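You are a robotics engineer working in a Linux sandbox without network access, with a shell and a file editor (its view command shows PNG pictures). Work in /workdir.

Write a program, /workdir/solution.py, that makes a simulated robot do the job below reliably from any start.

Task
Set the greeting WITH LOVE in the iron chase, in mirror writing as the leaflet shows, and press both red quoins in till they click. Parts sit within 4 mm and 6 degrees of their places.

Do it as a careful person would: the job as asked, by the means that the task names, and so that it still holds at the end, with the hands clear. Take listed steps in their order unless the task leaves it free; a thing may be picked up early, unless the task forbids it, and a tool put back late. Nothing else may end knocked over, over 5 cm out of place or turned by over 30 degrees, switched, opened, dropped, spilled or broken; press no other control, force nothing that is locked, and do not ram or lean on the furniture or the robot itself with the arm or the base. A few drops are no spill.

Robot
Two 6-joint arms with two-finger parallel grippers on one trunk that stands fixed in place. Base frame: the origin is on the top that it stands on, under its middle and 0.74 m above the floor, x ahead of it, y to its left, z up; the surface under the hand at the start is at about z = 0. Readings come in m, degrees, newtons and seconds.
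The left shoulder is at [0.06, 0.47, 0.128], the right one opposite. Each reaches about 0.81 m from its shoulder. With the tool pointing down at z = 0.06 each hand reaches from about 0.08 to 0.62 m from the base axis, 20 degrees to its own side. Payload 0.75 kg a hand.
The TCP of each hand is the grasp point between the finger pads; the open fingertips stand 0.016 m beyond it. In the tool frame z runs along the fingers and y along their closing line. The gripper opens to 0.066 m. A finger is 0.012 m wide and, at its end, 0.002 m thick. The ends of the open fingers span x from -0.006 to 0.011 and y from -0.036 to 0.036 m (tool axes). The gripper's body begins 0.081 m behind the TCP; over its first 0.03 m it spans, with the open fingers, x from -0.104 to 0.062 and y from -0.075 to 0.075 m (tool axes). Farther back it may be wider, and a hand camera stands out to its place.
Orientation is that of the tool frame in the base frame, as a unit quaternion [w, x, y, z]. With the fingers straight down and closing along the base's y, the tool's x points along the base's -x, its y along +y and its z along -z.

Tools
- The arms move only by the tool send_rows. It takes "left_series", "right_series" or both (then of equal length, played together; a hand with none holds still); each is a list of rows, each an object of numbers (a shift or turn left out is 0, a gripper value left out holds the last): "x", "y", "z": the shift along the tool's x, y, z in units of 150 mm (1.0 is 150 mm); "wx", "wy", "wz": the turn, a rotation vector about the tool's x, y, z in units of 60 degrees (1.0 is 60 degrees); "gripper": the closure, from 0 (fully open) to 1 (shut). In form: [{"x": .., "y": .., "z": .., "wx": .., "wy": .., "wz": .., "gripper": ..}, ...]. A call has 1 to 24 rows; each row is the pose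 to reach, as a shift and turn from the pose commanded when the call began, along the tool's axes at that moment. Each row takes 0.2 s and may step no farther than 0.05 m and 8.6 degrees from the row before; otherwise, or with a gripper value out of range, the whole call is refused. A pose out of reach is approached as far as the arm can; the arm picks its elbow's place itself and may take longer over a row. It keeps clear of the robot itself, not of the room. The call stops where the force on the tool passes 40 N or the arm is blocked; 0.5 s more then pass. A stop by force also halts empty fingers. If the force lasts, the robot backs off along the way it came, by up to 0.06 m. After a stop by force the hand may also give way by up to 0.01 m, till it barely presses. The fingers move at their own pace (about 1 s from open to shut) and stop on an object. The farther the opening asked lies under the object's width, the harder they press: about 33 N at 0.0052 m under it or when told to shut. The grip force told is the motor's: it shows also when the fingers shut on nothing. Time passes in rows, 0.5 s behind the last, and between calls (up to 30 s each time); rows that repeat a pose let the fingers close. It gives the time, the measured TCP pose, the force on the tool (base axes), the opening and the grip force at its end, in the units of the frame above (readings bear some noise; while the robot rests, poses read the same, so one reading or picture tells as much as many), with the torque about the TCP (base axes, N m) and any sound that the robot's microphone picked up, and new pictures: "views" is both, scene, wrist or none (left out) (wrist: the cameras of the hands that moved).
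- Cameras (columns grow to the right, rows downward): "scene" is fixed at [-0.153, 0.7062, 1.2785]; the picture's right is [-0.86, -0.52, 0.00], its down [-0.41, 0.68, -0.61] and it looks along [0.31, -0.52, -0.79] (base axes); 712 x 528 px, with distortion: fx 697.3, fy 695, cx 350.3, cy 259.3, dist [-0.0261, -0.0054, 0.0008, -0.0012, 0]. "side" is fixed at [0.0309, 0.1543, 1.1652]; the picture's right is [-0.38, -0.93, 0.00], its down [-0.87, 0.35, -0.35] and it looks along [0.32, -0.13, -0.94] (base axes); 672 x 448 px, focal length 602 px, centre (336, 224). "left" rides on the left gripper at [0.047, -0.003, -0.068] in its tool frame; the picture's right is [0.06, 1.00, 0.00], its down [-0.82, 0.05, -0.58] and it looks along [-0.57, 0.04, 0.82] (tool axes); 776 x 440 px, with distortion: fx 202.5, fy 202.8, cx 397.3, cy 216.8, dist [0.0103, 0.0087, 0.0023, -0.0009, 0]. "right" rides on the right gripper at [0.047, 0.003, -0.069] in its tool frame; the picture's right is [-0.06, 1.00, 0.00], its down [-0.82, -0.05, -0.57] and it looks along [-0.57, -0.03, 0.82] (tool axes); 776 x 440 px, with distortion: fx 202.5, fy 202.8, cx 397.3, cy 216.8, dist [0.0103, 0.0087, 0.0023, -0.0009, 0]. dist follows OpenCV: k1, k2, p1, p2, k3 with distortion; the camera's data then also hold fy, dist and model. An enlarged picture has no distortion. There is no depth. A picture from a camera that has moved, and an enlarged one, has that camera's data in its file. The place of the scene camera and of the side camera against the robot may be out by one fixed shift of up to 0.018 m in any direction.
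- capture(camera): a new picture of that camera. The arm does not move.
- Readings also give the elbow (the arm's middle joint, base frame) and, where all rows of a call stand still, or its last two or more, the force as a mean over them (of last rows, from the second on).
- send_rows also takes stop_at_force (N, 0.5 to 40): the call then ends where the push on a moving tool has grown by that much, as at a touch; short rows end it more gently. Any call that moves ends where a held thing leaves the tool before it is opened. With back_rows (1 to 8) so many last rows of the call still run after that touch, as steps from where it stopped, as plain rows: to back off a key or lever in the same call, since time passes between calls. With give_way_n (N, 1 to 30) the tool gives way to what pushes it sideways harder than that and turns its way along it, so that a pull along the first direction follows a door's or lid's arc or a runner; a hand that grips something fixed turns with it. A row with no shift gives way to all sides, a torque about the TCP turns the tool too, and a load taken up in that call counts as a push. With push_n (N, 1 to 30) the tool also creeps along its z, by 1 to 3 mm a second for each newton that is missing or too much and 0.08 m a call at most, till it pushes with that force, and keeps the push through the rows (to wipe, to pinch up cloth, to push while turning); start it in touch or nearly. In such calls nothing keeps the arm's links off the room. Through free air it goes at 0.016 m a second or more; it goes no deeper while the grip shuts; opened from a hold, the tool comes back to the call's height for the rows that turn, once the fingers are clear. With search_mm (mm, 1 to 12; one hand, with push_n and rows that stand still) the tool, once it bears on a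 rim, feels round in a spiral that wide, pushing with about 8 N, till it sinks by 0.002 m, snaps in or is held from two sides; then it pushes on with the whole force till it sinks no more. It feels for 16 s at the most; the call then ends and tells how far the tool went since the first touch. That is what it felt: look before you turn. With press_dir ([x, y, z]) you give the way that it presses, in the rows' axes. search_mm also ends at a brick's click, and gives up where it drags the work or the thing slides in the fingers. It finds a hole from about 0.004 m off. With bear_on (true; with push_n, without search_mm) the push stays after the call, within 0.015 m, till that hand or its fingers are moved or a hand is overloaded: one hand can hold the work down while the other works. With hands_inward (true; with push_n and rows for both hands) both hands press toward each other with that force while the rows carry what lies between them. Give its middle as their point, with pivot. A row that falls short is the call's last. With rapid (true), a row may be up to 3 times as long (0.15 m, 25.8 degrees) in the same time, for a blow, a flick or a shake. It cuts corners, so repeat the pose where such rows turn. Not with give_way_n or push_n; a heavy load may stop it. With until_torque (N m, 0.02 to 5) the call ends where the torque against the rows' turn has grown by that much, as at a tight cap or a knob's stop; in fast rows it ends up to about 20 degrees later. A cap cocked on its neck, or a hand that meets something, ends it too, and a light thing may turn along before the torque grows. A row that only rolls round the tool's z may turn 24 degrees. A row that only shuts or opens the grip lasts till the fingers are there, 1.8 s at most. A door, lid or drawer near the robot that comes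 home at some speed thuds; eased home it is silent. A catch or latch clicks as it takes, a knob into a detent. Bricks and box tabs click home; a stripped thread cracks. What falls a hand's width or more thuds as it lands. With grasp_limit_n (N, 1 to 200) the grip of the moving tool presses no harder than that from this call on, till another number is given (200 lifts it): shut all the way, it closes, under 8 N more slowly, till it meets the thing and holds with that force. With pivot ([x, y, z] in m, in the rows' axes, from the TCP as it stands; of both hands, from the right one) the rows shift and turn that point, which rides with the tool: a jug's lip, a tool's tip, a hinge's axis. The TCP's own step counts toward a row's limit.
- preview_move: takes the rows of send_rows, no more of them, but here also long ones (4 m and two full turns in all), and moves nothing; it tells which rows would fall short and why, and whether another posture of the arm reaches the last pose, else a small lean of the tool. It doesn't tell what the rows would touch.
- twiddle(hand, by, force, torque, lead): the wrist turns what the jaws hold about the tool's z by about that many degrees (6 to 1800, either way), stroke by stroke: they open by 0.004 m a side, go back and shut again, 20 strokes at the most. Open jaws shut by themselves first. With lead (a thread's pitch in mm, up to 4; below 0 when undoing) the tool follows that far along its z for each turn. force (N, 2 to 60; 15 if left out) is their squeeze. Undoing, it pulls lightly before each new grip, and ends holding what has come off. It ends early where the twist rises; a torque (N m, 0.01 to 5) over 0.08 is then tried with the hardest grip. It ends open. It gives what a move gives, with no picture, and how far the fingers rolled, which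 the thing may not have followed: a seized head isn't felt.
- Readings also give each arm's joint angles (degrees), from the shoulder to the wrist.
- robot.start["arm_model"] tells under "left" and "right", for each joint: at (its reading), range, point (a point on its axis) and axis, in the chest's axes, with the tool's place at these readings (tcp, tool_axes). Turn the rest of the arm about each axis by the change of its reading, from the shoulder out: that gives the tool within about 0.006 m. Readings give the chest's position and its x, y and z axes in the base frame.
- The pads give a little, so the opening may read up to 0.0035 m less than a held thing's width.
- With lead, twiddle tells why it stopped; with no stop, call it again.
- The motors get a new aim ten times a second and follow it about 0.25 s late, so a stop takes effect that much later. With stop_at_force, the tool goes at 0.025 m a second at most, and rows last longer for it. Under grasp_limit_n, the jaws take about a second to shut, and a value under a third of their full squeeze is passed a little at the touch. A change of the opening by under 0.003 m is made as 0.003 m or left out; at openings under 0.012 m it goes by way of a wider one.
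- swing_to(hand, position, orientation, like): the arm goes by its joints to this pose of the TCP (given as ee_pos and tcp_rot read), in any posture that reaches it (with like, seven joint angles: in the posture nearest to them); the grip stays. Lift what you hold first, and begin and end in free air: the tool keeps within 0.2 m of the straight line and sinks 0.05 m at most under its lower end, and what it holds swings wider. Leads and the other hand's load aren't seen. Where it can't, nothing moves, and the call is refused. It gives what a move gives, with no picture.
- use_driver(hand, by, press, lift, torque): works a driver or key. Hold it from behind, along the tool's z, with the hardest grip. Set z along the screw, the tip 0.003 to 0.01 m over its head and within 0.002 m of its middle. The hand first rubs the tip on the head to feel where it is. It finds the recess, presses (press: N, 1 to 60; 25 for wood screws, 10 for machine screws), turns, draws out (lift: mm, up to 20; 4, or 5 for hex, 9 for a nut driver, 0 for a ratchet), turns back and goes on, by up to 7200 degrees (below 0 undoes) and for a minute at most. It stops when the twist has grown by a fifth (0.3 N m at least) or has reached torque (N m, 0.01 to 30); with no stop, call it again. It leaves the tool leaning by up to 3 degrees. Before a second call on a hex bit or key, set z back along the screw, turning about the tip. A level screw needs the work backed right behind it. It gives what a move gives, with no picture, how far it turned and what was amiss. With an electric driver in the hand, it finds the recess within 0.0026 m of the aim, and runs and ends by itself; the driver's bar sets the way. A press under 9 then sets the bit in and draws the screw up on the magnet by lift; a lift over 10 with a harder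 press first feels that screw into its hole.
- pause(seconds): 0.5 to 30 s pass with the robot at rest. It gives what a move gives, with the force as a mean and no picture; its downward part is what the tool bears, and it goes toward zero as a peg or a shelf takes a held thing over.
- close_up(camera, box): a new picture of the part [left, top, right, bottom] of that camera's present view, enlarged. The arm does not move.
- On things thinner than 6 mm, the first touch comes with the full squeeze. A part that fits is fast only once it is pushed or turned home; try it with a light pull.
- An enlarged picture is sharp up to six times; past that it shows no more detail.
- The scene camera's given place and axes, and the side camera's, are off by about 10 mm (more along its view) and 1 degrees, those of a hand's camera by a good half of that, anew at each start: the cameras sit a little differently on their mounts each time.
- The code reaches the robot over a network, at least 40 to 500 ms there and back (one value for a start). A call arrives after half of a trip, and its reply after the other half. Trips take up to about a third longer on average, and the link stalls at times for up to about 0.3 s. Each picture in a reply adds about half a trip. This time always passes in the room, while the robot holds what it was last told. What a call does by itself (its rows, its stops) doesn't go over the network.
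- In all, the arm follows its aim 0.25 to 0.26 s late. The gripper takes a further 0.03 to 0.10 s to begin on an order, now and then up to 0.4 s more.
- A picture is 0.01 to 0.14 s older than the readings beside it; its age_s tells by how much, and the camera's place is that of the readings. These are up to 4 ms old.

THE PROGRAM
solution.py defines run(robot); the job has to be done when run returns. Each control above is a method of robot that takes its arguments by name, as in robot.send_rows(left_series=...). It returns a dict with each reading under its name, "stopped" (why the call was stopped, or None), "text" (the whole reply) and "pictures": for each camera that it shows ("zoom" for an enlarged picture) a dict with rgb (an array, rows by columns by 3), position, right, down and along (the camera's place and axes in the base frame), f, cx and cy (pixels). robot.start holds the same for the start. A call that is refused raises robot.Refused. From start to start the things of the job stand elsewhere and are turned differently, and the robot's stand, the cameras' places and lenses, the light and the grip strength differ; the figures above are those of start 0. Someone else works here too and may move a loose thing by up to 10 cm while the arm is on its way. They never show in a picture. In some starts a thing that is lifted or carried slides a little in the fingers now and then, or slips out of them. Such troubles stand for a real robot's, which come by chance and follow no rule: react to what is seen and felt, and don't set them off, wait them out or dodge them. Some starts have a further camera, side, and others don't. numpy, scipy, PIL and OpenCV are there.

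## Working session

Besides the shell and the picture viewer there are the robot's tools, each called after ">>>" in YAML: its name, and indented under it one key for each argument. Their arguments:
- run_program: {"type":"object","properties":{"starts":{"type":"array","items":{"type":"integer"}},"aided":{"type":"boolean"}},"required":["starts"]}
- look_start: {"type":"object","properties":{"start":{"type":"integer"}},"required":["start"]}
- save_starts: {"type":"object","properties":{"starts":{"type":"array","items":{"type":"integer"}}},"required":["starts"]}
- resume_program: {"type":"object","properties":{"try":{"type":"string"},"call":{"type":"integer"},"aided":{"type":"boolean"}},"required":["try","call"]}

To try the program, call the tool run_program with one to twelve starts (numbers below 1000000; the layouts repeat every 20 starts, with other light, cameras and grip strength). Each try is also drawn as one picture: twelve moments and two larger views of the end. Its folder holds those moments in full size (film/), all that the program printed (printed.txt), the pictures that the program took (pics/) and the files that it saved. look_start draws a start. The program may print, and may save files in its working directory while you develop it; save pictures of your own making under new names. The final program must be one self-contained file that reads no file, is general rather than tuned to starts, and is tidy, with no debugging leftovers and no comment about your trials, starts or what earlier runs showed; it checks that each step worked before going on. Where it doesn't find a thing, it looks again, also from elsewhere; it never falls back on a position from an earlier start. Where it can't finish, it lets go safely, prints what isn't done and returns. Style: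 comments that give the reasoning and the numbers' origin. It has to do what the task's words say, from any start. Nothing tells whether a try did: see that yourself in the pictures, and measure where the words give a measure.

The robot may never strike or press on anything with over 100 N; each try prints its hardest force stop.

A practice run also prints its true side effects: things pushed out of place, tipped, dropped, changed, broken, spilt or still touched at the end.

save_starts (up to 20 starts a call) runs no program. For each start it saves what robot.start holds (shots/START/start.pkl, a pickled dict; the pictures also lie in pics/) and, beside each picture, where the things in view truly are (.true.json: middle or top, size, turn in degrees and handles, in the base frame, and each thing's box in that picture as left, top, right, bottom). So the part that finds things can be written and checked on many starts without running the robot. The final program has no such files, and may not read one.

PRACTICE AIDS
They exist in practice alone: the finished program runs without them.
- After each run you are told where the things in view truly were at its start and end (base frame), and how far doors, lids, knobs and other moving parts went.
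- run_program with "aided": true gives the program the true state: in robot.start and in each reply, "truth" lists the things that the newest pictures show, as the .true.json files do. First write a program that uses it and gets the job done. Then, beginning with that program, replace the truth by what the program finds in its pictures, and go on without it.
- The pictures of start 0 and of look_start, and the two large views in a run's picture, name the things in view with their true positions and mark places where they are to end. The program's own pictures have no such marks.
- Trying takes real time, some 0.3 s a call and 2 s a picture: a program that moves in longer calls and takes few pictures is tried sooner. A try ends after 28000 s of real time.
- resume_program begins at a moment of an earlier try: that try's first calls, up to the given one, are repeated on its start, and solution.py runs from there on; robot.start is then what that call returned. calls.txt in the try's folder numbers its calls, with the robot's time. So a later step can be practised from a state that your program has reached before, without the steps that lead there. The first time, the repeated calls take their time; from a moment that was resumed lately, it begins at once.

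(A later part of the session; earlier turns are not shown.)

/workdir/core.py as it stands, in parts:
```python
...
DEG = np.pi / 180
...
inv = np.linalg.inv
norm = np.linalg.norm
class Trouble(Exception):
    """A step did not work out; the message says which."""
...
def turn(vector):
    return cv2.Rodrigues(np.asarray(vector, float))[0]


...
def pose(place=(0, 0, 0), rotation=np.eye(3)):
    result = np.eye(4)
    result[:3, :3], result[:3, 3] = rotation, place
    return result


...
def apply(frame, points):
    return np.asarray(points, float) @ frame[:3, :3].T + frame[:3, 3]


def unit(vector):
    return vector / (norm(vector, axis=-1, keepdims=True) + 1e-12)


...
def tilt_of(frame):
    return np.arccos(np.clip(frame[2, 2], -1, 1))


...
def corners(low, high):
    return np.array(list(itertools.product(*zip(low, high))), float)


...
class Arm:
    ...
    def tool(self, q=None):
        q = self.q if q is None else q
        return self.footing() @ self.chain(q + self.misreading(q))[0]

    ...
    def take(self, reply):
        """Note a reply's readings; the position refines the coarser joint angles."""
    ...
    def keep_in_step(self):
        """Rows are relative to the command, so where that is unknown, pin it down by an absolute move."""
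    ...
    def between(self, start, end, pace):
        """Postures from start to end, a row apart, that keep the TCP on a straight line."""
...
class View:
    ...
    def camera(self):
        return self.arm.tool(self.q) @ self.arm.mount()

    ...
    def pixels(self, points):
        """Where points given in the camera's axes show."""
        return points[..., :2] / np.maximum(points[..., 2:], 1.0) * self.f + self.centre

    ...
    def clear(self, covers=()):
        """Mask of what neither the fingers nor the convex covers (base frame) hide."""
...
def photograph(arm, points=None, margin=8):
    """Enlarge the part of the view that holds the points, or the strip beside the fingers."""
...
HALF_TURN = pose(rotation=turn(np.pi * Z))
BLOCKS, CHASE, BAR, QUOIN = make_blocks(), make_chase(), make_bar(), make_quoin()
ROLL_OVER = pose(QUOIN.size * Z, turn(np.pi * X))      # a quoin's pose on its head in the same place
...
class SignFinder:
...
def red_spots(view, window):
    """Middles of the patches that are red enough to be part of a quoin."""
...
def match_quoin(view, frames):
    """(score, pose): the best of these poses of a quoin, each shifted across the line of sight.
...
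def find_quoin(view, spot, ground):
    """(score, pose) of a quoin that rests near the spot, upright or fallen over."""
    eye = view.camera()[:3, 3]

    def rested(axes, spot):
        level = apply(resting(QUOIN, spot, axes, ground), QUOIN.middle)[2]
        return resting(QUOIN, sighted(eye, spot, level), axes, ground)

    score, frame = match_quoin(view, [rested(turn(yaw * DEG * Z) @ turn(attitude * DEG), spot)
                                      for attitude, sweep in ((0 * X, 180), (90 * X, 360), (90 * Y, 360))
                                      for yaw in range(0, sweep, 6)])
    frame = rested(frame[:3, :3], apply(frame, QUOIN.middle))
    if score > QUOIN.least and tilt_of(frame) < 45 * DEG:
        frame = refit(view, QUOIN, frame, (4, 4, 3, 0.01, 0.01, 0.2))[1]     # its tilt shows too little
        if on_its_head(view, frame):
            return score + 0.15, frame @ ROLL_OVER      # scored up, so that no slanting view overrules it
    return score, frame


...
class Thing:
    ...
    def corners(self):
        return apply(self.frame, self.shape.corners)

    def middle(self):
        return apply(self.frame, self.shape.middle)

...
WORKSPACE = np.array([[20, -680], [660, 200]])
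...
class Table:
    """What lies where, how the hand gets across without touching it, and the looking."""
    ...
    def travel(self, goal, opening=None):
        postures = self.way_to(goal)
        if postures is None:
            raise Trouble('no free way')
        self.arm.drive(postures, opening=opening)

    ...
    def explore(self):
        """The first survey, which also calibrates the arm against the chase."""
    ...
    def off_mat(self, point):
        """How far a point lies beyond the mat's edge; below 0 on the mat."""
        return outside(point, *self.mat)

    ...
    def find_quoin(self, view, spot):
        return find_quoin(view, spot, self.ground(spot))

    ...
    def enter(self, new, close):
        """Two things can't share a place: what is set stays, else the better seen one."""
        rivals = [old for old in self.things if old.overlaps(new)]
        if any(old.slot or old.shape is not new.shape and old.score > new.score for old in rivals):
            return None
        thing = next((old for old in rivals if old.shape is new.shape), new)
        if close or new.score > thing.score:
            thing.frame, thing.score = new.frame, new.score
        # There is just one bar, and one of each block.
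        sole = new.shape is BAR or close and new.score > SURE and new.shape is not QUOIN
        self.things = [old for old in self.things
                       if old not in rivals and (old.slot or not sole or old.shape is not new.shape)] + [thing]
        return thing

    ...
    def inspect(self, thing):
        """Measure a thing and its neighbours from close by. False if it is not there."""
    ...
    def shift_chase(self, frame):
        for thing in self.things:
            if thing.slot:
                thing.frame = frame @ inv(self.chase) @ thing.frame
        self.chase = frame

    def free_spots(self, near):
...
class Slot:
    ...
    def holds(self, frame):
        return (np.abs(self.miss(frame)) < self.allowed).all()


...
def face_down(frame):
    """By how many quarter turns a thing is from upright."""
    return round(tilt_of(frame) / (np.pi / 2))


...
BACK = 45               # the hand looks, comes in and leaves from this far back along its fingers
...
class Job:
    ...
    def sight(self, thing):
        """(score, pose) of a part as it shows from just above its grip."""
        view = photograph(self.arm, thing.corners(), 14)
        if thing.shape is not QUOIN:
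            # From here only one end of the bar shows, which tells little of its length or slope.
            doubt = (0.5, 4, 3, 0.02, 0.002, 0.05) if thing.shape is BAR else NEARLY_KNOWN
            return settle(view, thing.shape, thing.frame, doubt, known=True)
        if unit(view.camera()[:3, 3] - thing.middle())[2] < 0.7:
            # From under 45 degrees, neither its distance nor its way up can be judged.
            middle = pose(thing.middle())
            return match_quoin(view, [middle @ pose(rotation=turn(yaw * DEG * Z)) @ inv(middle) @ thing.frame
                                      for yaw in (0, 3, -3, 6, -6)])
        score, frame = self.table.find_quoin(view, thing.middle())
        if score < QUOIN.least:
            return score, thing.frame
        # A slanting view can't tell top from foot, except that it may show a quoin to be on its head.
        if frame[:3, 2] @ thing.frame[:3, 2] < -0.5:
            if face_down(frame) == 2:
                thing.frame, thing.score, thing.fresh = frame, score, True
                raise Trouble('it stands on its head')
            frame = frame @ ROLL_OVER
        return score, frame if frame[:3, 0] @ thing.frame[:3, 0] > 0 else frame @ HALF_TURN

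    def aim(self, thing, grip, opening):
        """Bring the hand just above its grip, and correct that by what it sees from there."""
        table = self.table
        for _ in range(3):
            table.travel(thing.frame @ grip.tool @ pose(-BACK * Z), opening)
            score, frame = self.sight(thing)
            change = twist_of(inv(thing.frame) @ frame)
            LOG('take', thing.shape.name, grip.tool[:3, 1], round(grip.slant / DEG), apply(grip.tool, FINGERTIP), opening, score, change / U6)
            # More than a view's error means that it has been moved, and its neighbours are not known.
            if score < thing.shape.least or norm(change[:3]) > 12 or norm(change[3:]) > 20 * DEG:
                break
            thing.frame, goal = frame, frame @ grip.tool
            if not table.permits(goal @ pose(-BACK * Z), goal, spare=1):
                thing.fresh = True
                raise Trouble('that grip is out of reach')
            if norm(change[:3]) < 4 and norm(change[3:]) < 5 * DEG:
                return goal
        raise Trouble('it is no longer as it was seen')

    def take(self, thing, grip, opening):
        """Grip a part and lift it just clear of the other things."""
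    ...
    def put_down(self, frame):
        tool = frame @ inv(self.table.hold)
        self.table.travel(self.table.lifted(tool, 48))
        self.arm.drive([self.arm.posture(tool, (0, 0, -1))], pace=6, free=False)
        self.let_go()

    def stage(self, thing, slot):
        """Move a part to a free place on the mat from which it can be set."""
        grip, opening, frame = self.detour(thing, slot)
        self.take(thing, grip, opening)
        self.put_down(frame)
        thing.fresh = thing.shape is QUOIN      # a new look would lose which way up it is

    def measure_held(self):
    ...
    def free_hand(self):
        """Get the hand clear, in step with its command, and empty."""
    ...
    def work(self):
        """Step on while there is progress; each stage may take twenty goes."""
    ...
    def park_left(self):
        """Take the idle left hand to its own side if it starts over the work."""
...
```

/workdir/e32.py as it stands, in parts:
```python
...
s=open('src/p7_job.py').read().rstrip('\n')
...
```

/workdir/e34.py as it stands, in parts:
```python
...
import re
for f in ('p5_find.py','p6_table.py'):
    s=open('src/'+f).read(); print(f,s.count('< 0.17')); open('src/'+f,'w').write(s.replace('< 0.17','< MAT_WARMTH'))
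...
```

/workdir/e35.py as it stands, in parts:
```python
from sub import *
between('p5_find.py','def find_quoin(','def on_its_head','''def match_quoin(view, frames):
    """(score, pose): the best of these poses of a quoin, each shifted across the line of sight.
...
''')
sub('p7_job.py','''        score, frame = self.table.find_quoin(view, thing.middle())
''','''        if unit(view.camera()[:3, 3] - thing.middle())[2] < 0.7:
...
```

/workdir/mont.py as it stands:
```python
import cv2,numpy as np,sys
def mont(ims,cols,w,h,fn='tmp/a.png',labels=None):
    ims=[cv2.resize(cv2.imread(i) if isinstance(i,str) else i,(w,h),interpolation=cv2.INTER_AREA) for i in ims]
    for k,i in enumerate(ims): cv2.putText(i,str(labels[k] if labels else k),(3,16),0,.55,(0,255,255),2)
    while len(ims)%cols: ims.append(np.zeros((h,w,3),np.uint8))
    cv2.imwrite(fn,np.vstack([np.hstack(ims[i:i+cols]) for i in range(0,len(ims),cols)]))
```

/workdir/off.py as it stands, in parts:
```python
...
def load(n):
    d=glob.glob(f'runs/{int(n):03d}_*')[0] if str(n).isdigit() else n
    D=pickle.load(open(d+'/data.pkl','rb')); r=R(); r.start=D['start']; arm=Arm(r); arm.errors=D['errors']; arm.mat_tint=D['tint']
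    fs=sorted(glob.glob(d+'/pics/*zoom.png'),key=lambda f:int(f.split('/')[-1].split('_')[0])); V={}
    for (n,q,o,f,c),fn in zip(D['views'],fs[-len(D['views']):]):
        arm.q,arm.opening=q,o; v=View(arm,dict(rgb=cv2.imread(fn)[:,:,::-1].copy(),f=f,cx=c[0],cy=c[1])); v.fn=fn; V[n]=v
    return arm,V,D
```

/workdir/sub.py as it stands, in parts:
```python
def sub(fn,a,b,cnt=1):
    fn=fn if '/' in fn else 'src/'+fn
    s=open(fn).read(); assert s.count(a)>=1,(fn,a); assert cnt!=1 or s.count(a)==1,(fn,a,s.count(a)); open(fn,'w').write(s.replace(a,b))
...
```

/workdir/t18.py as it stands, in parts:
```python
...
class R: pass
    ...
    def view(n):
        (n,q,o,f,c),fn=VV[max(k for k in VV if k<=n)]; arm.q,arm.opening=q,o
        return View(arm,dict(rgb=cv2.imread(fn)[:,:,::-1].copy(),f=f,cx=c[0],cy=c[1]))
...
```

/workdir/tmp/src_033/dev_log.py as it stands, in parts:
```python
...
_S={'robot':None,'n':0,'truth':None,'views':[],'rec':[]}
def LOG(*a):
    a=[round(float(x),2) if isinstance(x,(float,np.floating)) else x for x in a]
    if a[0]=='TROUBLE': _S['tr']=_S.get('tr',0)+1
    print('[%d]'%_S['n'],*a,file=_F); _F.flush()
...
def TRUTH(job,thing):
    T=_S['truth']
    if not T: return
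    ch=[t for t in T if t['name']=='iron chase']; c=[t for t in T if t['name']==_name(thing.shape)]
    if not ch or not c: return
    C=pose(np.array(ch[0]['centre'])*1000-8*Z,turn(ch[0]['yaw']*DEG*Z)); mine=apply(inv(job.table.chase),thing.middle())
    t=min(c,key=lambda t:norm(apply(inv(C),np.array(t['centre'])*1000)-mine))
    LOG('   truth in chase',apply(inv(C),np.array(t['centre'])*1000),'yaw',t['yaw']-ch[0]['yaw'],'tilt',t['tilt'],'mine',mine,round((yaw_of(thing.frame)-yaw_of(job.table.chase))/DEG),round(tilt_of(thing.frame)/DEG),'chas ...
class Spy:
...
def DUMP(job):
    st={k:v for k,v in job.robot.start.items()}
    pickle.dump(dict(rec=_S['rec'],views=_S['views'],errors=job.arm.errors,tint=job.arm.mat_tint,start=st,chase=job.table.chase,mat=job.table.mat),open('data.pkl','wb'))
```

View /workdir/tmp/a.png

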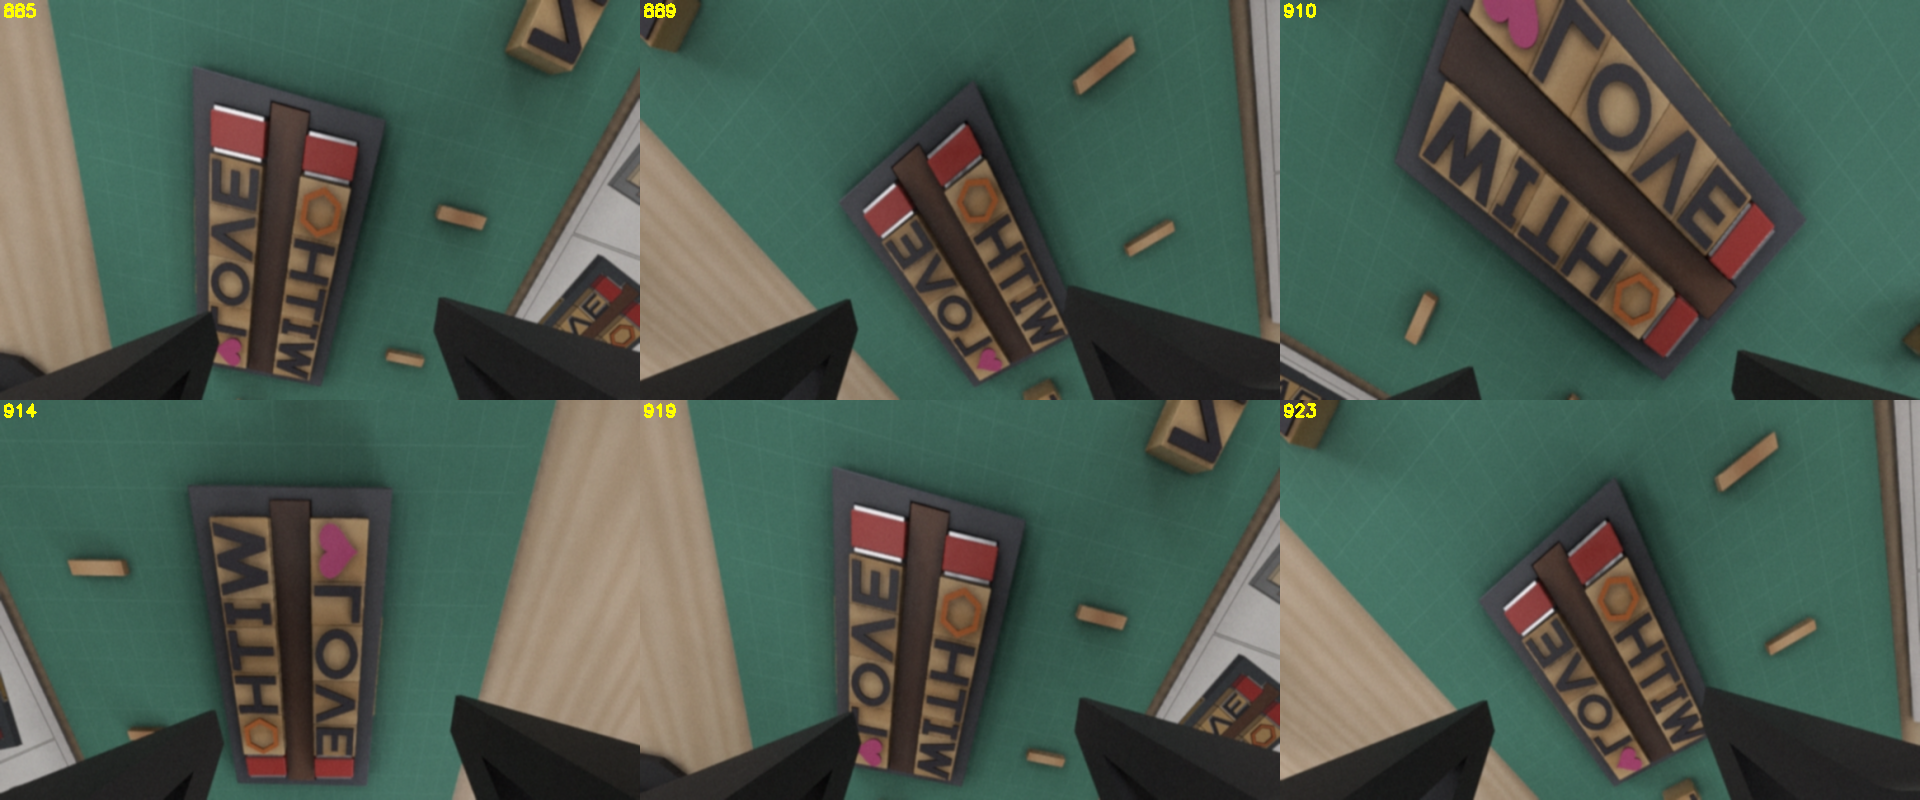

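```bash
cd /workdir && python - <<'E'
from sub import *
between('p7_job.py',"        if unit(view.camera()[:3, 3] - thing.middle())[2] < 0.7:","    def aim(",'''        if face_down(thing.frame) == 1 or unit(view.camera()[:3, 3] - thing.middle())[2] < 0.7:
            # On its side, or seen from under 45 degrees, its distance and turn can't be judged from here.
            return match_quoin(view, [thing.frame])
        score, frame = self.table.find_quoin(view, thing.middle())
        if face_down(frame) - face_down(thing.frame) == 2:
            thing.frame, thing.fresh = frame, True
            raise Trouble('it stands on its head')
        return score, most_like(frame, thing.frame)

''')
sub('p7_job.py','''        self.put_down(frame)
        thing.fresh = thing.shape is QUOIN      # a new look would lose which way up it is
''','''        self.put_down(frame)
''')
sub('p7_job.py','''        thing.frame = frame
        return slot.holds(inv(table.chase) @ frame)
''','''        if thing.shape is not QUOIN or not thing.slot:      # in blurred views a quoin would sink from fit to fit
            thing.frame = frame
        return slot.holds(inv(table.chase) @ frame)
''')
sub('p5_find.py','''            return score + 0.15, frame @ ROLL_OVER      # scored up, so that no slanting view overrules it
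    return score, frame
''','''            frame = rested((frame @ ROLL_OVER)[:3, :3], apply(frame, QUOIN.middle))
    return score, frame


def most_like(frame, known):
    """Of the four poses in which a quoin fills the same space, the one turned least from the known one."""
    return max((frame @ roll @ spin for roll in (pose(), ROLL_OVER) for spin in (pose(), HALF_TURN)),
               key=lambda other: (other * known)[:3, :3].sum())
''')
sub('p6_table.py','''        if close or new.score > thing.score:
''','''        if new.shape is QUOIN and abs(new.frame[2, 1]) > 0.7:       # stood on end, its top and foot look alike
            new.frame = most_like(new.frame, thing.frame)
        if close or new.score > thing.score:
''')
E
cat > src/dev_f.py <<'E'
def topple(job,thing,axis,quarters):
    slot=next(s for s in job.slots if s.shape is thing.shape)
    job.table.inspect(thing)
    if job.table.off_mat(thing.middle())>-14 or tilt_of(thing.frame)>.3: return
    m=pose(thing.shape.middle); thing.frame=thing.frame@m@pose(rotation=turn(axis*np.pi))@inv(m)
    def aim(thing,grip,opening):
        job.table.travel(thing.frame@grip.tool@pose(-BACK*Z),opening); return thing.frame@grip.tool
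    job.aim=aim
    for k in range(4):
        if face_down(thing.frame)<=2-quarters: break
        job.stage(thing,slot); LOG('toppled',thing.shape.name,face_down(thing.frame),thing.frame[2,:3])
    photograph(job.arm,thing.corners(),14); LOG('photo'); TRUTH(job,thing)
    del job.aim
def run(robot):
    robot=Spy(robot); job=Job(robot); job.park_left(); job.arm.keep_in_step(); job.table.explore()
    T=job.table; rng=np.random.default_rng(int(robot.start['pictures']['right']['rgb'].sum()))
    ways=ways_to_lie
    for thing in [t for t in T.things if t.shape is QUOIN][:2]:
        k=rng.integers(4); q=1+rng.integers(2)
        globals()['ways_to_lie']=lambda f:[[ways(f)[0][k]]] if len(ways(f)[0])==4 else ways(f)
        try: topple(job,thing,Y,q)
        except Exception: LOG('TOPPLE FAILED',traceback.format_exc()[-200:]); job.__dict__.pop('aim',0); job.free_hand()
    globals()['ways_to_lie']=ways
    LOG('=========== fresh job')
    arm=job.arm; job=Job(robot); job.arm.take(arm.reply); job.arm.command=arm.command; job.park_left=lambda:0
    try:
        job.work(); print('DONE', _S['n'], 'troubles', _S.get('tr',0), [s.shape.name for s in job.amiss])
    except Exception: LOG(traceback.format_exc()); print(traceback.format_exc()[-300:])
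    DUMP(job)
E
./build.sh dev_f && python -c "
from core import *
print(pose())" && awk 'length>120' core.py | grep -v LOG
```

```text
[[1. 0. 0. 0.]
 [0. 1. 0. 0.]
 [0. 0. 1. 0.]
 [0. 0. 0. 1.]]
```

>>> run_program:
  starts: [67,62,48,50,59,43]
  aided: true

```text
start 67: the program ran to its end; ended at 1227 s after 1013 calls; force stops 0; side effects: none; picture: runs/035_start67/film.png
truly, at the start (base frame, m): iron chase middle [0.35, -0.217, 0.017], turned -90.0 degrees; wooden spacing bar middle [0.485, -0.217, 0.023], turned -90.0 degrees; letter o block middle [0.393, -0.049, 0.021], turned 122.0 degrees; letter t block middle [0.441, -0.189, 0.021], turned 91.0 degrees; heart block middle [0.212, 0.018, 0.021], turned -90.0 degrees; letter w block middle [0.215, -0.221, 0.021], turned -47.0 degrees; letter e block middle [0.497, 0.044, 0.021], turned -162.0 degrees; letter v block middle [0.21, -0.124, 0.021], turned -176.0 degrees; letter h block middle [0.243, -0.477, 0.021], turned 153.0 degrees; letter l block middle [0.237, -0.279, 0.021], turned 170.0 degrees; hexagon block middle [0.348, -0.464, 0.021], turned -97.0 degrees; letter i block middle [0.499, -0.354, 0.021], turned 81.0 degrees; red spring quoin middle [0.247, -0.354, 0.019], turned -38.0 degrees; red spring quoin middle [0.172, -0.408, 0.011], turned -28.0 degrees; brown spacer strip middle [0.455, 0.387, 0.021], turned -90.0 degrees; teal back cover middle [0.35, 0.387, 0.037], turned -90.0 degrees
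truly, at the end (base frame, m): iron chase middle [0.35, -0.217, 0.017], turned -90.0 degrees; wooden spacing bar middle [0.35, -0.218, 0.022], turned -90.0 degrees; letter o block middle [0.321, -0.232, 0.028], turned -90.0 degrees; letter t block middle [0.38, -0.234, 0.028], turned -90.0 degrees; heart block middle [0.321, -0.289, 0.028], turned -90.0 degrees; letter w block middle [0.379, -0.284, 0.028], turned -90.0 degrees; letter e block middle [0.321, -0.168, 0.028], turned -90.0 degrees; letter v block middle [0.321, -0.198, 0.028], turned -90.0 degrees; letter h block middle [0.38, -0.204, 0.028], turned 90.0 degrees; letter l block middle [0.321, -0.262, 0.028], turned -90.0 degrees; hexagon block middle [0.379, -0.171, 0.028], turned 90.0 degrees; letter i block middle [0.379, -0.256, 0.028], turned 90.0 degrees; red spring quoin middle [0.379, -0.142, 0.026], turned -90.0 degrees; red spring quoin middle [0.321, -0.142, 0.026], turned -89.0 degrees; green project board middle [0.38, -0.217, 0.009], turned -90.0 degrees; brown spacer strip middle [0.455, 0.387, 0.021], turned -90.0 degrees
DONE 1013 troubles 0 []

start 62: the program ran to its end; ended at 1082 s after 818 calls; force stops 0; side effects: none; picture: runs/035_start62/film.png
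truly, at the start (base frame, m): iron chase middle [0.35, -0.217, 0.017], turned -90.0 degrees; wooden spacing bar middle [0.485, -0.217, 0.023], turned -90.0 degrees; letter o block middle [0.307, -0.076, 0.021], turned -55.0 degrees; letter t block middle [0.258, -0.142, 0.021], turned -81.0 degrees; heart block middle [0.368, 0.082, 0.016], turned 98.0 degrees; letter w block middle [0.535, -0.22, 0.021], turned -161.0 degrees; letter e block middle [0.223, -0.033, 0.021], turned 180.0 degrees; letter v block middle [0.25, -0.334, 0.021], turned 18.0 degrees; letter h block middle [0.187, -0.188, 0.017], turned 99.0 degrees; letter l block middle [0.295, -0.394, 0.021], turned -144.0 degrees; hexagon block middle [0.435, -0.486, 0.021], turned 172.0 degrees; letter i block middle [0.586, -0.479, 0.012], turned 169.0 degrees; red spring quoin middle [0.478, -0.403, 0.019], turned -80.0 degrees; red spring quoin middle [0.527, -0.479, 0.019], turned -13.0 degrees; letter f block middle [0.344, -0.377, 0.021], turned -88.0 degrees; brown spacer strip middle [0.455, 0.387, 0.021], turned -90.0 degrees
truly, at the end (base frame, m): iron chase middle [0.35, -0.217, 0.017], turned -90.0 degrees; wooden spacing bar middle [0.35, -0.217, 0.022], turned 90.0 degrees; letter o block middle [0.321, -0.232, 0.028], turned -90.0 degrees; letter t block middle [0.379, -0.234, 0.028], turned -90.0 degrees; heart block middle [0.321, -0.289, 0.028], turned -90.0 degrees; letter w block middle [0.379, -0.284, 0.028], turned -90.0 degrees; letter e block middle [0.32, -0.168, 0.028], turned -90.0 degrees; letter v block middle [0.321, -0.198, 0.028], turned -90.0 degrees; letter h block middle [0.379, -0.204, 0.028], turned 90.0 degrees; letter l block middle [0.321, -0.262, 0.028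], turned -90.0 degrees; hexagon block middle [0.379, -0.171, 0.028], turned 90.0 degrees; letter i block middle [0.379, -0.256, 0.028], turned 90.0 degrees; red spring quoin middle [0.321, -0.142, 0.026], turned -90.0 degrees; red spring quoin middle [0.379, -0.142, 0.026], turned -90.0 degrees; green project board middle [0.38, -0.217, 0.009], turned -90.0 degrees; letter f block middle [0.344, -0.377, 0.021], turned -88.0 degrees
DONE 818 troubles 0 []

start 48: the program ran to its end; ended at 1367 s after 960 calls; force stops 0; side effects: none; picture: runs/035_start48/film.png
truly, at the start (base frame, m): iron chase middle [0.35, -0.217, 0.017], turned -90.0 degrees; wooden spacing bar middle [0.485, -0.217, 0.023], turned -90.0 degrees; letter o block middle [0.237, -0.173, 0.021], turned 173.0 degrees; letter t block middle [0.256, -0.096, 0.021], turned 93.0 degrees; heart block middle [0.44, -0.178, 0.021], turned -178.0 degrees; letter w block middle [0.433, -0.036, 0.021], turned 134.0 degrees; letter e block middle [0.508, 0.007, 0.021], turned -18.0 degrees; letter v block middle [0.472, -0.4, 0.021], turned 18.0 degrees; letter h block middle [0.236, -0.347, 0.021], turned 99.0 degrees; letter l block middle [0.13, -0.288, 0.012], turned 80.0 degrees; hexagon block middle [0.416, -0.47, 0.021], turned 118.0 degrees; letter i block middle [0.257, -0.498, 0.021], turned 68.0 degrees; red spring quoin middle [0.442, -0.31, 0.019], turned 146.0 degrees; red spring quoin middle [0.528, -0.268, 0.019], turned -86.0 degrees; brown spacer strip middle [0.455, 0.387, 0.021], turned -90.0 degrees; teal back cover middle [0.35, 0.387, 0.037], turned -90.0 degrees
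truly, at the end (base frame, m): iron chase middle [0.35, -0.218, 0.017], turned -90.0 degrees; wooden spacing bar middle [0.35, -0.218, 0.022], turned -90.0 degrees; letter o block middle [0.32, -0.233, 0.028], turned -90.0 degrees; letter t block middle [0.379, -0.234, 0.028], turned -90.0 degrees; heart block middle [0.32, -0.29, 0.028], turned -90.0 degrees; letter w block middle [0.379, -0.285, 0.028], turned -90.0 degrees; letter e block middle [0.32, -0.168, 0.028], turned -90.0 degrees; letter v block middle [0.32, -0.198, 0.028], turned -90.0 degrees; letter h block middle [0.379, -0.204, 0.028], turned -90.0 degrees; letter l block middle [0.321, -0.263, 0.028], turned -90.0 degrees; hexagon block middle [0.379, -0.172, 0.028], turned 90.0 degrees; letter i block middle [0.379, -0.257, 0.028], turned -90.0 degrees; red spring quoin middle [0.321, -0.142, 0.026], turned -90.0 degrees; red spring quoin middle [0.379, -0.142, 0.026], turned -90.0 degrees; brown spacer strip middle [0.455, 0.387, 0.021], turned -90.0 degrees; teal back cover middle [0.35, 0.387, 0.037], turned -90.0 degrees
Trying again: it is no longer as it was seen
DONE 960 troubles 1 []

start 50: the program ran to its end; ended at 5812 s after 4320 calls; force stops 0; side effects: none; picture: runs/035_start50/film.png
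truly, at the start (base frame, m): iron chase middle [0.35, -0.217, 0.017], turned -90.0 degrees; wooden spacing bar middle [0.485, -0.217, 0.023], turned -90.0 degrees; letter o block middle [0.252, -0.377, 0.021], turned 75.0 degrees; letter t block middle [0.345, 0.057, 0.021], turned -36.0 degrees; heart block middle [0.205, -0.137, 0.021], turned 25.0 degrees; letter w block middle [0.333, -0.046, 0.021], turned 10.0 degrees; letter e block middle [0.223, -0.02, 0.021], turned -172.0 degrees; letter v block middle [0.19, -0.294, 0.018], turned 153.0 degrees; letter h block middle [0.26, -0.491, 0.021], turned 118.0 degrees; letter l block middle [0.073, -0.254, 0.012], turned -93.0 degrees; hexagon block middle [0.504, -0.485, 0.021], turned 76.0 degrees; letter i block middle [0.159, -0.382, 0.012], turned -178.0 degrees; red spring quoin middle [0.537, -0.412, 0.019], turned 46.0 degrees; red spring quoin middle [0.441, -0.464, 0.019], turned -1.0 degrees; letter f block middle [0.344, -0.377, 0.021], turned -88.0 degrees; brown spacer strip middle [0.455, 0.387, 0.021], turned -90.0 degrees
truly, at the end (base frame, m): iron chase middle [0.35, -0.217, 0.017], turned -90.0 degrees; wooden spacing bar middle [0.35, -0.218, 0.022], turned -90.0 degrees; letter o block middle [0.321, -0.232, 0.028], turned -90.0 degrees; letter t block middle [0.379, -0.234, 0.028], turned -90.0 degrees; heart block middle [0.32, -0.289, 0.028], turned -90.0 degrees; letter w block middle [0.379, -0.284, 0.028], turned -90.0 degrees; letter e block middle [0.321, -0.168, 0.028], turned -90.0 degrees; letter v block middle [0.32, -0.198, 0.028], turned -90.0 degrees; letter h block middle [0.379, -0.204, 0.028], turned 90.0 degrees; letter l block middle [0.321, -0.262, 0.028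], turned -90.0 degrees; hexagon block middle [0.379, -0.171, 0.028], turned 90.0 degrees; letter i block middle [0.379, -0.256, 0.028], turned -90.0 degrees; red spring quoin middle [0.244, -0.143, 0.02], turned 177.0 degrees; red spring quoin middle [0.379, -0.142, 0.026], turned -92.0 degrees; brown spacer strip middle [0.455, 0.387, 0.021], turned -90.0 degrees; teal front cover middle [0.428, 0.582, 0.024], turned -90.0 degrees
Trying again: that grip is out of reach
Trying again: it is not found
Trying again: it is not found
Trying again: it is not found
Trying again: it is not found
Trying again: it is not found
Trying again: it is not found
Trying again: it is not found
Trying again: it is not found
Trying again: it is not found
Trying again: it is not found
Trying again: it is not found
Trying again: it is not found
Trying again: it is not found
Trying again: it is not found
Trying again: it is not found
Trying again: it is not found
Trying again: it is not found
Trying again: it is not found
Trying again: it is not found
Traceback (most recent call last):
  File "solution.py", line 2211, in run
    job.work(); print('DONE', _S['n'], 'troubles', _S.get('tr',0), [s.shape.name for s in job.amiss])
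    ~~~~~~~~^^
  File "solution.py", line 2097, in work
    raise Trouble('no headway')
<run_path>.Trouble: no headway

start 59: the program ran to its end; ended at 1172 s after 889 calls; force stops 0; side effects: none; picture: runs/035_start59/film.png
truly, at the start (base frame, m): iron chase middle [0.35, -0.217, 0.017], turned -90.0 degrees; wooden spacing bar middle [0.485, -0.217, 0.023], turned -90.0 degrees; letter o block middle [0.135, -0.185, 0.012], turned 152.0 degrees; letter t block middle [0.474, 0.016, 0.021], turned -178.0 degrees; heart block middle [0.273, -0.076, 0.021], turned 15.0 degrees; letter w block middle [0.228, -0.141, 0.021], turned 109.0 degrees; letter e block middle [0.354, -0.054, 0.021], turned -140.0 degrees; letter v block middle [0.235, -0.446, 0.021], turned 166.0 degrees; letter h block middle [0.222, -0.218, 0.021], turned 163.0 degrees; letter l block middle [0.108, -0.348, 0.012], turned 175.0 degrees; hexagon block middle [0.235, -0.361, 0.021], turned -138.0 degrees; letter i block middle [0.441, -0.317, 0.021], turned 177.0 degrees; red spring quoin middle [0.53, -0.414, 0.019], turned -126.0 degrees; red spring quoin middle [0.339, -0.493, 0.019], turned 74.0 degrees; brown spacer strip middle [0.455, 0.387, 0.021], turned -90.0 degrees; teal back cover middle [0.35, 0.387, 0.037], turned -90.0 degrees
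truly, at the end (base frame, m): iron chase middle [0.35, -0.218, 0.017], turned -90.0 degrees; wooden spacing bar middle [0.35, -0.218, 0.022], turned -90.0 degrees; letter o block middle [0.321, -0.233, 0.028], turned 90.0 degrees; letter t block middle [0.379, -0.234, 0.028], turned -90.0 degrees; heart block middle [0.321, -0.29, 0.028], turned -90.0 degrees; letter w block middle [0.379, -0.285, 0.028], turned -90.0 degrees; letter e block middle [0.32, -0.168, 0.028], turned -90.0 degrees; letter v block middle [0.321, -0.198, 0.028], turned -90.0 degrees; letter h block middle [0.379, -0.204, 0.028], turned -90.0 degrees; letter l block middle [0.321, -0.263, 0.028], turned -90.0 degrees; hexagon block middle [0.379, -0.171, 0.028], turned -90.0 degrees; letter i block middle [0.379, -0.257, 0.028], turned -90.0 degrees; red spring quoin middle [0.379, -0.142, 0.026], turned 91.0 degrees; red spring quoin middle [0.321, -0.142, 0.026], turned 90.0 degrees; green project board middle [0.38, -0.217, 0.009], turned -90.0 degrees; brown spacer strip middle [0.455, 0.387, 0.021], turned -90.0 degrees
DONE 889 troubles 0 []

start 43: the program ran to its end; ended at 5296 s after 3704 calls; force stops 0; side effects: none; picture: runs/035_start43/film.png
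truly, at the start (base frame, m): iron chase middle [0.327, -0.21, 0.017], turned -89.0 degrees; wooden spacing bar middle [0.462, -0.208, 0.023], turned -89.0 degrees; letter o block middle [0.453, 0.066, 0.021], turned 85.0 degrees; letter t block middle [0.407, -0.363, 0.021], turned -49.0 degrees; heart block middle [0.157, -0.101, 0.017], turned -49.0 degrees; letter w block middle [0.185, -0.014, 0.021], turned 13.0 degrees; letter e block middle [0.477, 0.012, 0.021], turned 155.0 degrees; letter v block middle [0.201, -0.175, 0.021], turned -160.0 degrees; letter h block middle [0.306, -0.486, 0.021], turned 47.0 degrees; letter l block middle [0.234, -0.275, 0.021], turned 151.0 degrees; hexagon block middle [0.506, -0.218, 0.021], turned 4.0 degrees; letter i block middle [0.195, -0.404, 0.021], turned 20.0 degrees; red spring quoin middle [0.268, -0.351, 0.019], turned -103.0 degrees; red spring quoin middle [0.473, -0.481, 0.019], turned -133.0 degrees; letter k block middle [0.243, 0.023, 0.021], turned -84.0 degrees; letter n block middle [0.467, -0.048, 0.021], turned -94.0 degrees
truly, at the end (base frame, m): iron chase middle [0.327, -0.211, 0.017], turned -89.0 degrees; wooden spacing bar middle [0.327, -0.211, 0.022], turned -89.0 degrees; letter o block middle [0.298, -0.227, 0.028], turned 91.0 degrees; letter t block middle [0.357, -0.227, 0.028], turned -89.0 degrees; heart block middle [0.299, -0.284, 0.028], turned -89.0 degrees; letter w block middle [0.358, -0.278, 0.028], turned -89.0 degrees; letter e block middle [0.297, -0.162, 0.028], turned -89.0 degrees; letter v block middle [0.297, -0.192, 0.028], turned -89.0 degrees; letter h block middle [0.356, -0.197, 0.028], turned 91.0 degrees; letter l block middle [0.299, -0.257, 0.028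], turned -89.0 degrees; hexagon block middle [0.356, -0.165, 0.028], turned -89.0 degrees; letter i block middle [0.357, -0.25, 0.028], turned 91.0 degrees; red spring quoin middle [0.369, -0.43, 0.02], turned 162.0 degrees; red spring quoin middle [0.355, -0.135, 0.026], turned -89.0 degrees; letter n block middle [0.466, -0.048, 0.021], turned -94.0 degrees; orange album page middle [0.428, 0.192, 0.023], turned -90.0 degrees
Trying again: it does not lie in its place
Trying again: it is not found
Trying again: it is not found
Trying again: it is not found
Trying again: it is not found
Trying again: it is not found
Trying again: it is not found
Trying again: it is not found
Trying again: it is not found
Trying again: it is not found
Trying again: it is not found
Trying again: it is not found
Trying again: it is not found
Trying again: it is not found
Trying again: it is not found
Trying again: it is not found
Trying again: it is not found
Trying again: it is not found
Trying again: it is not found
Trying again: it is not found
Trying again: it is not found
Traceback (most recent call last):
  File "solution.py", line 2211, in run
    job.work(); print('DONE', _S['n'], 'troubles', _S.get('tr',0), [s.shape.name for s in job.amiss])
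    ~~~~~~~~^^
  File "solution.py", line 2097, in work
    raise Trouble('no headway')
<run_path>.Trouble: no headway
```

```bash
cd /workdir && for s in 50 43; do grep -E "quoin|TROUBLE|=====|photo|truth.*tilt (90|180)" runs/035_start$s/log.txt | cut -c1-220 | head -32; echo; done; cat > t39.py <<'E'
from off import *
ims=[];lab=[]
for d,w,c,cy in (('runs/035_start50',(244,-143,20),(350,-217),-90),('runs/035_start43',(369,-430,20),(327,-211),-89)):
    arm,V,D=load(d); T=Table(arm); T.chase=D['chase']; T.mat=D['mat']
    spot=apply(T.chase@inv(pose((*c,9),turn(cy*DEG*Z))),np.array(w,float)); k=0
    for n,v in V.items():
        if n<700: continue
        s=apply(inv(v.camera()),spot); p=v.pixels(s[None])[0]
        if s[2]<0 or not(30<p[0]<v.width-30 and 30<p[1]<v.height-30) or v.clear()[int(p[1]),int(p[0])]==0: continue
        rs=[r for r in red_spots(v,WORKSPACE) if norm((r-spot)[:2])<30]
        sc,f=T.find_quoin(v,spot)
        print(d[-2:],n,'el %.2f d %.0f mm/px %.2f'%(unit(v.camera()[:3,3]-spot)[2],norm(s),s[2]/v.f),'spots',len(rs),'score %.2f'%sc,f[2,:3],[round(float(T.find_quoin(v,r)[0]),2) for r in rs])
        h=int(35*v.f/s[2]); x,y=p.astype(int); ims.append(cv2.resize(v.rgb[max(0,y-h):y+h,max(0,x-h):x+h,::-1],(250,250),interpolation=cv2.INTER_CUBIC)); lab.append(f'{d[-2:]} {n}'); k+=1
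        if k==12: break
mont(ims,6,250,250,labels=lab)
E
python t39.py
```

```text
[69] explored [('V', 0.88), ('heart', 0.96), ('W', 0.95), ('E', 0.96), ('K', 0.96), ('N', 0.93), ('T', 0.98), ('bar', 0.87), ('hexagon', 0.95), ('F', 0.97), ('H', 0.98), ('O', 0.97), ('quoin', 0.94), ('quoin', 0.94)]
[73] inspect quoin [ 542.69 -413.59   18.83] True 0.96 0
[124] toppled quoin 1 [ 1.    0.   -0.01]
[154]    truth in chase [  13. -103.   11.] yaw 108.0 tilt 90 mine [  12.68 -105.48   10.95] 65 90 chase [0.35, -0.217, 0.017] -90.0
[175] toppled quoin 0 [0.01 0.   1.  ]
[176] photo
[176]    truth in chase [-136.  -98.   10.] yaw 30.0 tilt 180 mine [-136.14  -97.08    8.21] 210 0 chase [0.35, -0.217, 0.017] -90.0
[181] inspect quoin [ 448.4  -465.44   19.4 ] True 0.98 0
[218] toppled quoin 1 [-1.  0. -0.]
[247]    truth in chase [164.  63.  11.] yaw 251.0 tilt 90 mine [166.03  62.1   11.05] -84 90 chase [0.35, -0.217, 0.017] -90.0
[269] toppled quoin 0 [-0.01 -0.    1.  ]
[270] photo
[270]    truth in chase [226.  32.  10.] yaw 1.0 tilt 180 mine [226.46  31.25   7.91] 180 0 chase [0.35, -0.217, 0.017] -90.0
[270] =========== fresh job
[340] explored [('V', 0.88), ('heart', 0.96), ('W', 0.95), ('E', 0.96), ('K', 0.97), ('quoin', 0.94), ('N', 0.93), ('T', 0.98), ('bar', 0.88), ('hexagon', 0.94), ('F', 0.96), ('H', 0.98), ('O', 0.97), ('quoin', 0.94), ('
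[1054] TROUBLE Trouble('that grip is out of reach')
[1206] inspect quoin [ 390.75 -444.95   17.76] True 0.96 180
[1240] take quoin [-1.  0.  0.] 150 [0.  0.  9.5] 36.0 0.95 [-0.14 -0.93 -0.01  0.13  0.02  0.15]
[1241]    truth in chase [226.  32.  10.] yaw 1.0 tilt 180 mine [226.43  31.27   9.34] 181 180 chase [0.35, -0.217, 0.017] -90.0
[1279] inspect quoin [ 420.82 -371.67   26.47] True 0.96 90
[1312] take quoin [-1.  0.  0.] 60 [0.  0.  9.5] 36.0 0.91 [ 0.1  -0.13 -0.59  0.    0.    0.  ]
[1313]    truth in chase [153.  65.  17.] yaw 269.0 tilt 90 mine [153.5   63.97  16.34] 90 90 chase [0.35, -0.217, 0.017] -90.0
[1347] inspect quoin [ 400.   -432.65   18.  ] True 0.98 0
[1351] take quoin [0. 1. 0.] 0 [ 0.   0.  14.5] 47.0 0.98 [-0.44  0.1  -0.7  -0.01  0.22  0.06]
[1374] seated quoin 0.95 [-2.72  0.27  0.54 -0.02  0.11 -1.96]
[1378] seated quoin 0.8 [-2.33  0.38  0.47 -0.02  0.14 -1.94]
[1402] inspect quoin [262.06 -75.77  25.5 ] True 0.96 180
[1435] take quoin [0. 1. 0.] 150 [0.  0.  9.5] 47.0 0.98 [-0.43 -0.06 -0.03  0.03 -0.16  0.3 ]
[1436]    truth in chase [-136.  -98.   10.] yaw 30.0 tilt 180 mine [-136.55  -97.38   11.06] 210 180 chase [0.35, -0.217, 0.017] -90.0
[1466] inspect quoin [ 251.17 -144.91   19.79] False 0.96 90
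[1471] inspect quoin [ 251.17 -144.91   19.79] False 0.96 90
[1495] inspect quoin [ 234.67 -143.78   17.53] False 0.95 0

[70] explored [('I', 0.95), ('L', 0.98), ('W', 0.96), ('heart', 0.97), ('V', 0.98), ('K', 0.97), ('N', 0.95), ('E', 0.96), ('O', 0.97), ('hexagon', 0.96), ('bar', 0.9), ('H', 0.97), ('F', 0.97), ('T', 0.98), ('quoin', 0.
[75] inspect quoin [ 474.22 -481.02   17.9 ] True 0.98 0
[79] inspect quoin [ 266.1  -347.97   18.49] True 0.98 0
[134] toppled quoin 1 [ 1. -0.  0.]
[135] photo
[135]    truth in chase [220.7   38.15  11.  ] yaw 252.0 tilt 90 mine [218.2   36.91  12.85] 86 90 chase [0.327, -0.21, 0.017] -89.0
[135] =========== fresh job
[207] explored [('I', 0.96), ('L', 0.98), ('heart', 0.97), ('W', 0.96), ('V', 0.98), ('K', 0.97), ('N', 0.96), ('E', 0.96), ('O', 0.96), ('hexagon', 0.96), ('bar', 0.93), ('H', 0.97), ('F', 0.98), ('T', 0.98), ('quoin', 
[527] TROUBLE Trouble('it does not lie in its place')
[682] inspect quoin [ 371.95 -424.86   20.  ] False 0.83 90
[687] inspect quoin [ 371.95 -424.86   20.  ] False 0.83 90
[691] inspect quoin [ 457.89 -458.25   25.5 ] True 0.96 0
[724] take quoin [0. 1. 0.] 0 [ 0.   0.  14.5] 47.0 0.98 [ 0.22  0.01  0.77 -0.1   0.12 -0.14]
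[753] inspect quoin [ 412.05 -364.47   19.56] True 0.98 0
[757] take quoin [0. 1. 0.] 0 [ 0.   0.  14.5] 47.0 0.98 [ 0.4  -0.44 -0.18  0.05  0.16  0.08]
[780] seated quoin 0.92 [-2.94  0.23  0.35  0.16  0.09 -0.09]
[784] seated quoin 1.0 [-2.88  0.26  0.53  0.16  0.12  0.22]
[805] inspect quoin [ 376.9  -435.75   20.  ] False 0.63 90
[810] inspect quoin [ 376.9  -435.75   20.  ] False 0.63 90
[823] inspect quoin [ 372.89 -425.86   20.  ] False 0.91 90
[828] inspect quoin [ 372.89 -425.86   20.  ] False 0.91 90
[837] inspect quoin [ 370.48 -425.71   20.  ] False 0.93 90
[842] inspect quoin [ 370.48 -425.71   20.  ] False 0.93 90
[931] TROUBLE Trouble('it is not found')
[947] inspect quoin [ 373.45 -428.08   20.  ] False 0.91 90
[952] inspect quoin [ 373.45 -428.08   20.  ] False 0.91 90
[961] inspect quoin [ 371.15 -425.21   20.  ] False 0.93 90
[966] inspect quoin [ 371.15 -425.21   20.  ] False 0.93 90
[974] inspect quoin [ 370.32 -425.08   20.  ] False 0.7 90
[979] inspect quoin [ 370.32 -425.08   20.  ] False 0.7 90
[1065] TROUBLE Trouble('it is not found')
[1101] seated quoin 0.96 [-2.21 -0.09  0.16  0.16  0.13  0.17]

50 811 el 0.88 d 212 mm/px 0.43 spots 0 score 0.19 [-1.  0.  0.] []
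50 850 el 0.99 d 348 mm/px 0.77 spots 0 score 0.31 [-1.  0.  0.] []
50 985 el 0.70 d 195 mm/px 0.32 spots 0 score 0.00 [0. 0. 1.] []
50 998 el 0.69 d 208 mm/px 0.37 spots 0 score 0.13 [0. 1. 0.] []
50 1002 el 0.97 d 191 mm/px 0.36 spots 0 score 0.56 [-1.  0.  0.] []
50 1059 el 0.89 d 280 mm/px 0.42 spots 0 score 0.00 [0. 0. 1.] []
50 1147 el 0.81 d 153 mm/px 0.28 spots 0 score 0.00 [0. 0. 1.] []
50 1181 el 0.83 d 165 mm/px 0.36 spots 0 score 0.00 [0. 0. 1.] []
50 1193 el 0.88 d 165 mm/px 0.35 spots 0 score 0.00 [0. 0. 1.] []
50 1198 el 0.89 d 279 mm/px 0.42 spots 0 score 0.00 [0. 0. 1.] []
50 1202 el 0.81 d 314 mm/px 0.74 spots 0 score 0.00 [0. 0. 1.] []
50 1211 el 0.99 d 349 mm/px 0.77 spots 0 score 0.00 [0. 0. 1.] []
43 700 el 1.00 d 347 mm/px 0.68 spots 0 score 0.03 [-1.  0.  0.] []
43 805 el 1.00 d 186 mm/px 0.30 spots 1 score 0.62 [-1.  0.  0.] [0.35]
43 810 el 0.99 d 188 mm/px 0.34 spots 1 score 0.50 [-1.  0.  0.] [0.36]
43 815 el 1.00 d 266 mm/px 0.57 spots 1 score 0.30 [-1.  0.  0.] [0.23]
43 819 el 0.68 d 261 mm/px 0.55 spots 1 score 0.93 [-1.  0.  0.] [0.91]
43 823 el 1.00 d 186 mm/px 0.32 spots 2 score 0.61 [-1.  0.  0.] [0.37, 0.31]
43 828 el 1.00 d 186 mm/px 0.34 spots 1 score 0.63 [-1.  0.  0.] [0.34]
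43 833 el 0.70 d 270 mm/px 0.57 spots 1 score 0.93 [-1.  0.  0.] [0.93]
43 837 el 1.00 d 186 mm/px 0.32 spots 1 score 0.56 [-1.  0.  0.] [0.38]
43 842 el 1.00 d 187 mm/px 0.34 spots 2 score 0.62 [-1.  0.  0.] [0.35, 0.37]
43 846 el 0.92 d 268 mm/px 0.57 spots 1 score 0.80 [-1.  0.  0.] [0.77]
43 850 el 0.74 d 260 mm/px 0.55 spots 1 score 0.92 [-1.  0.  0.] [0.92]
```

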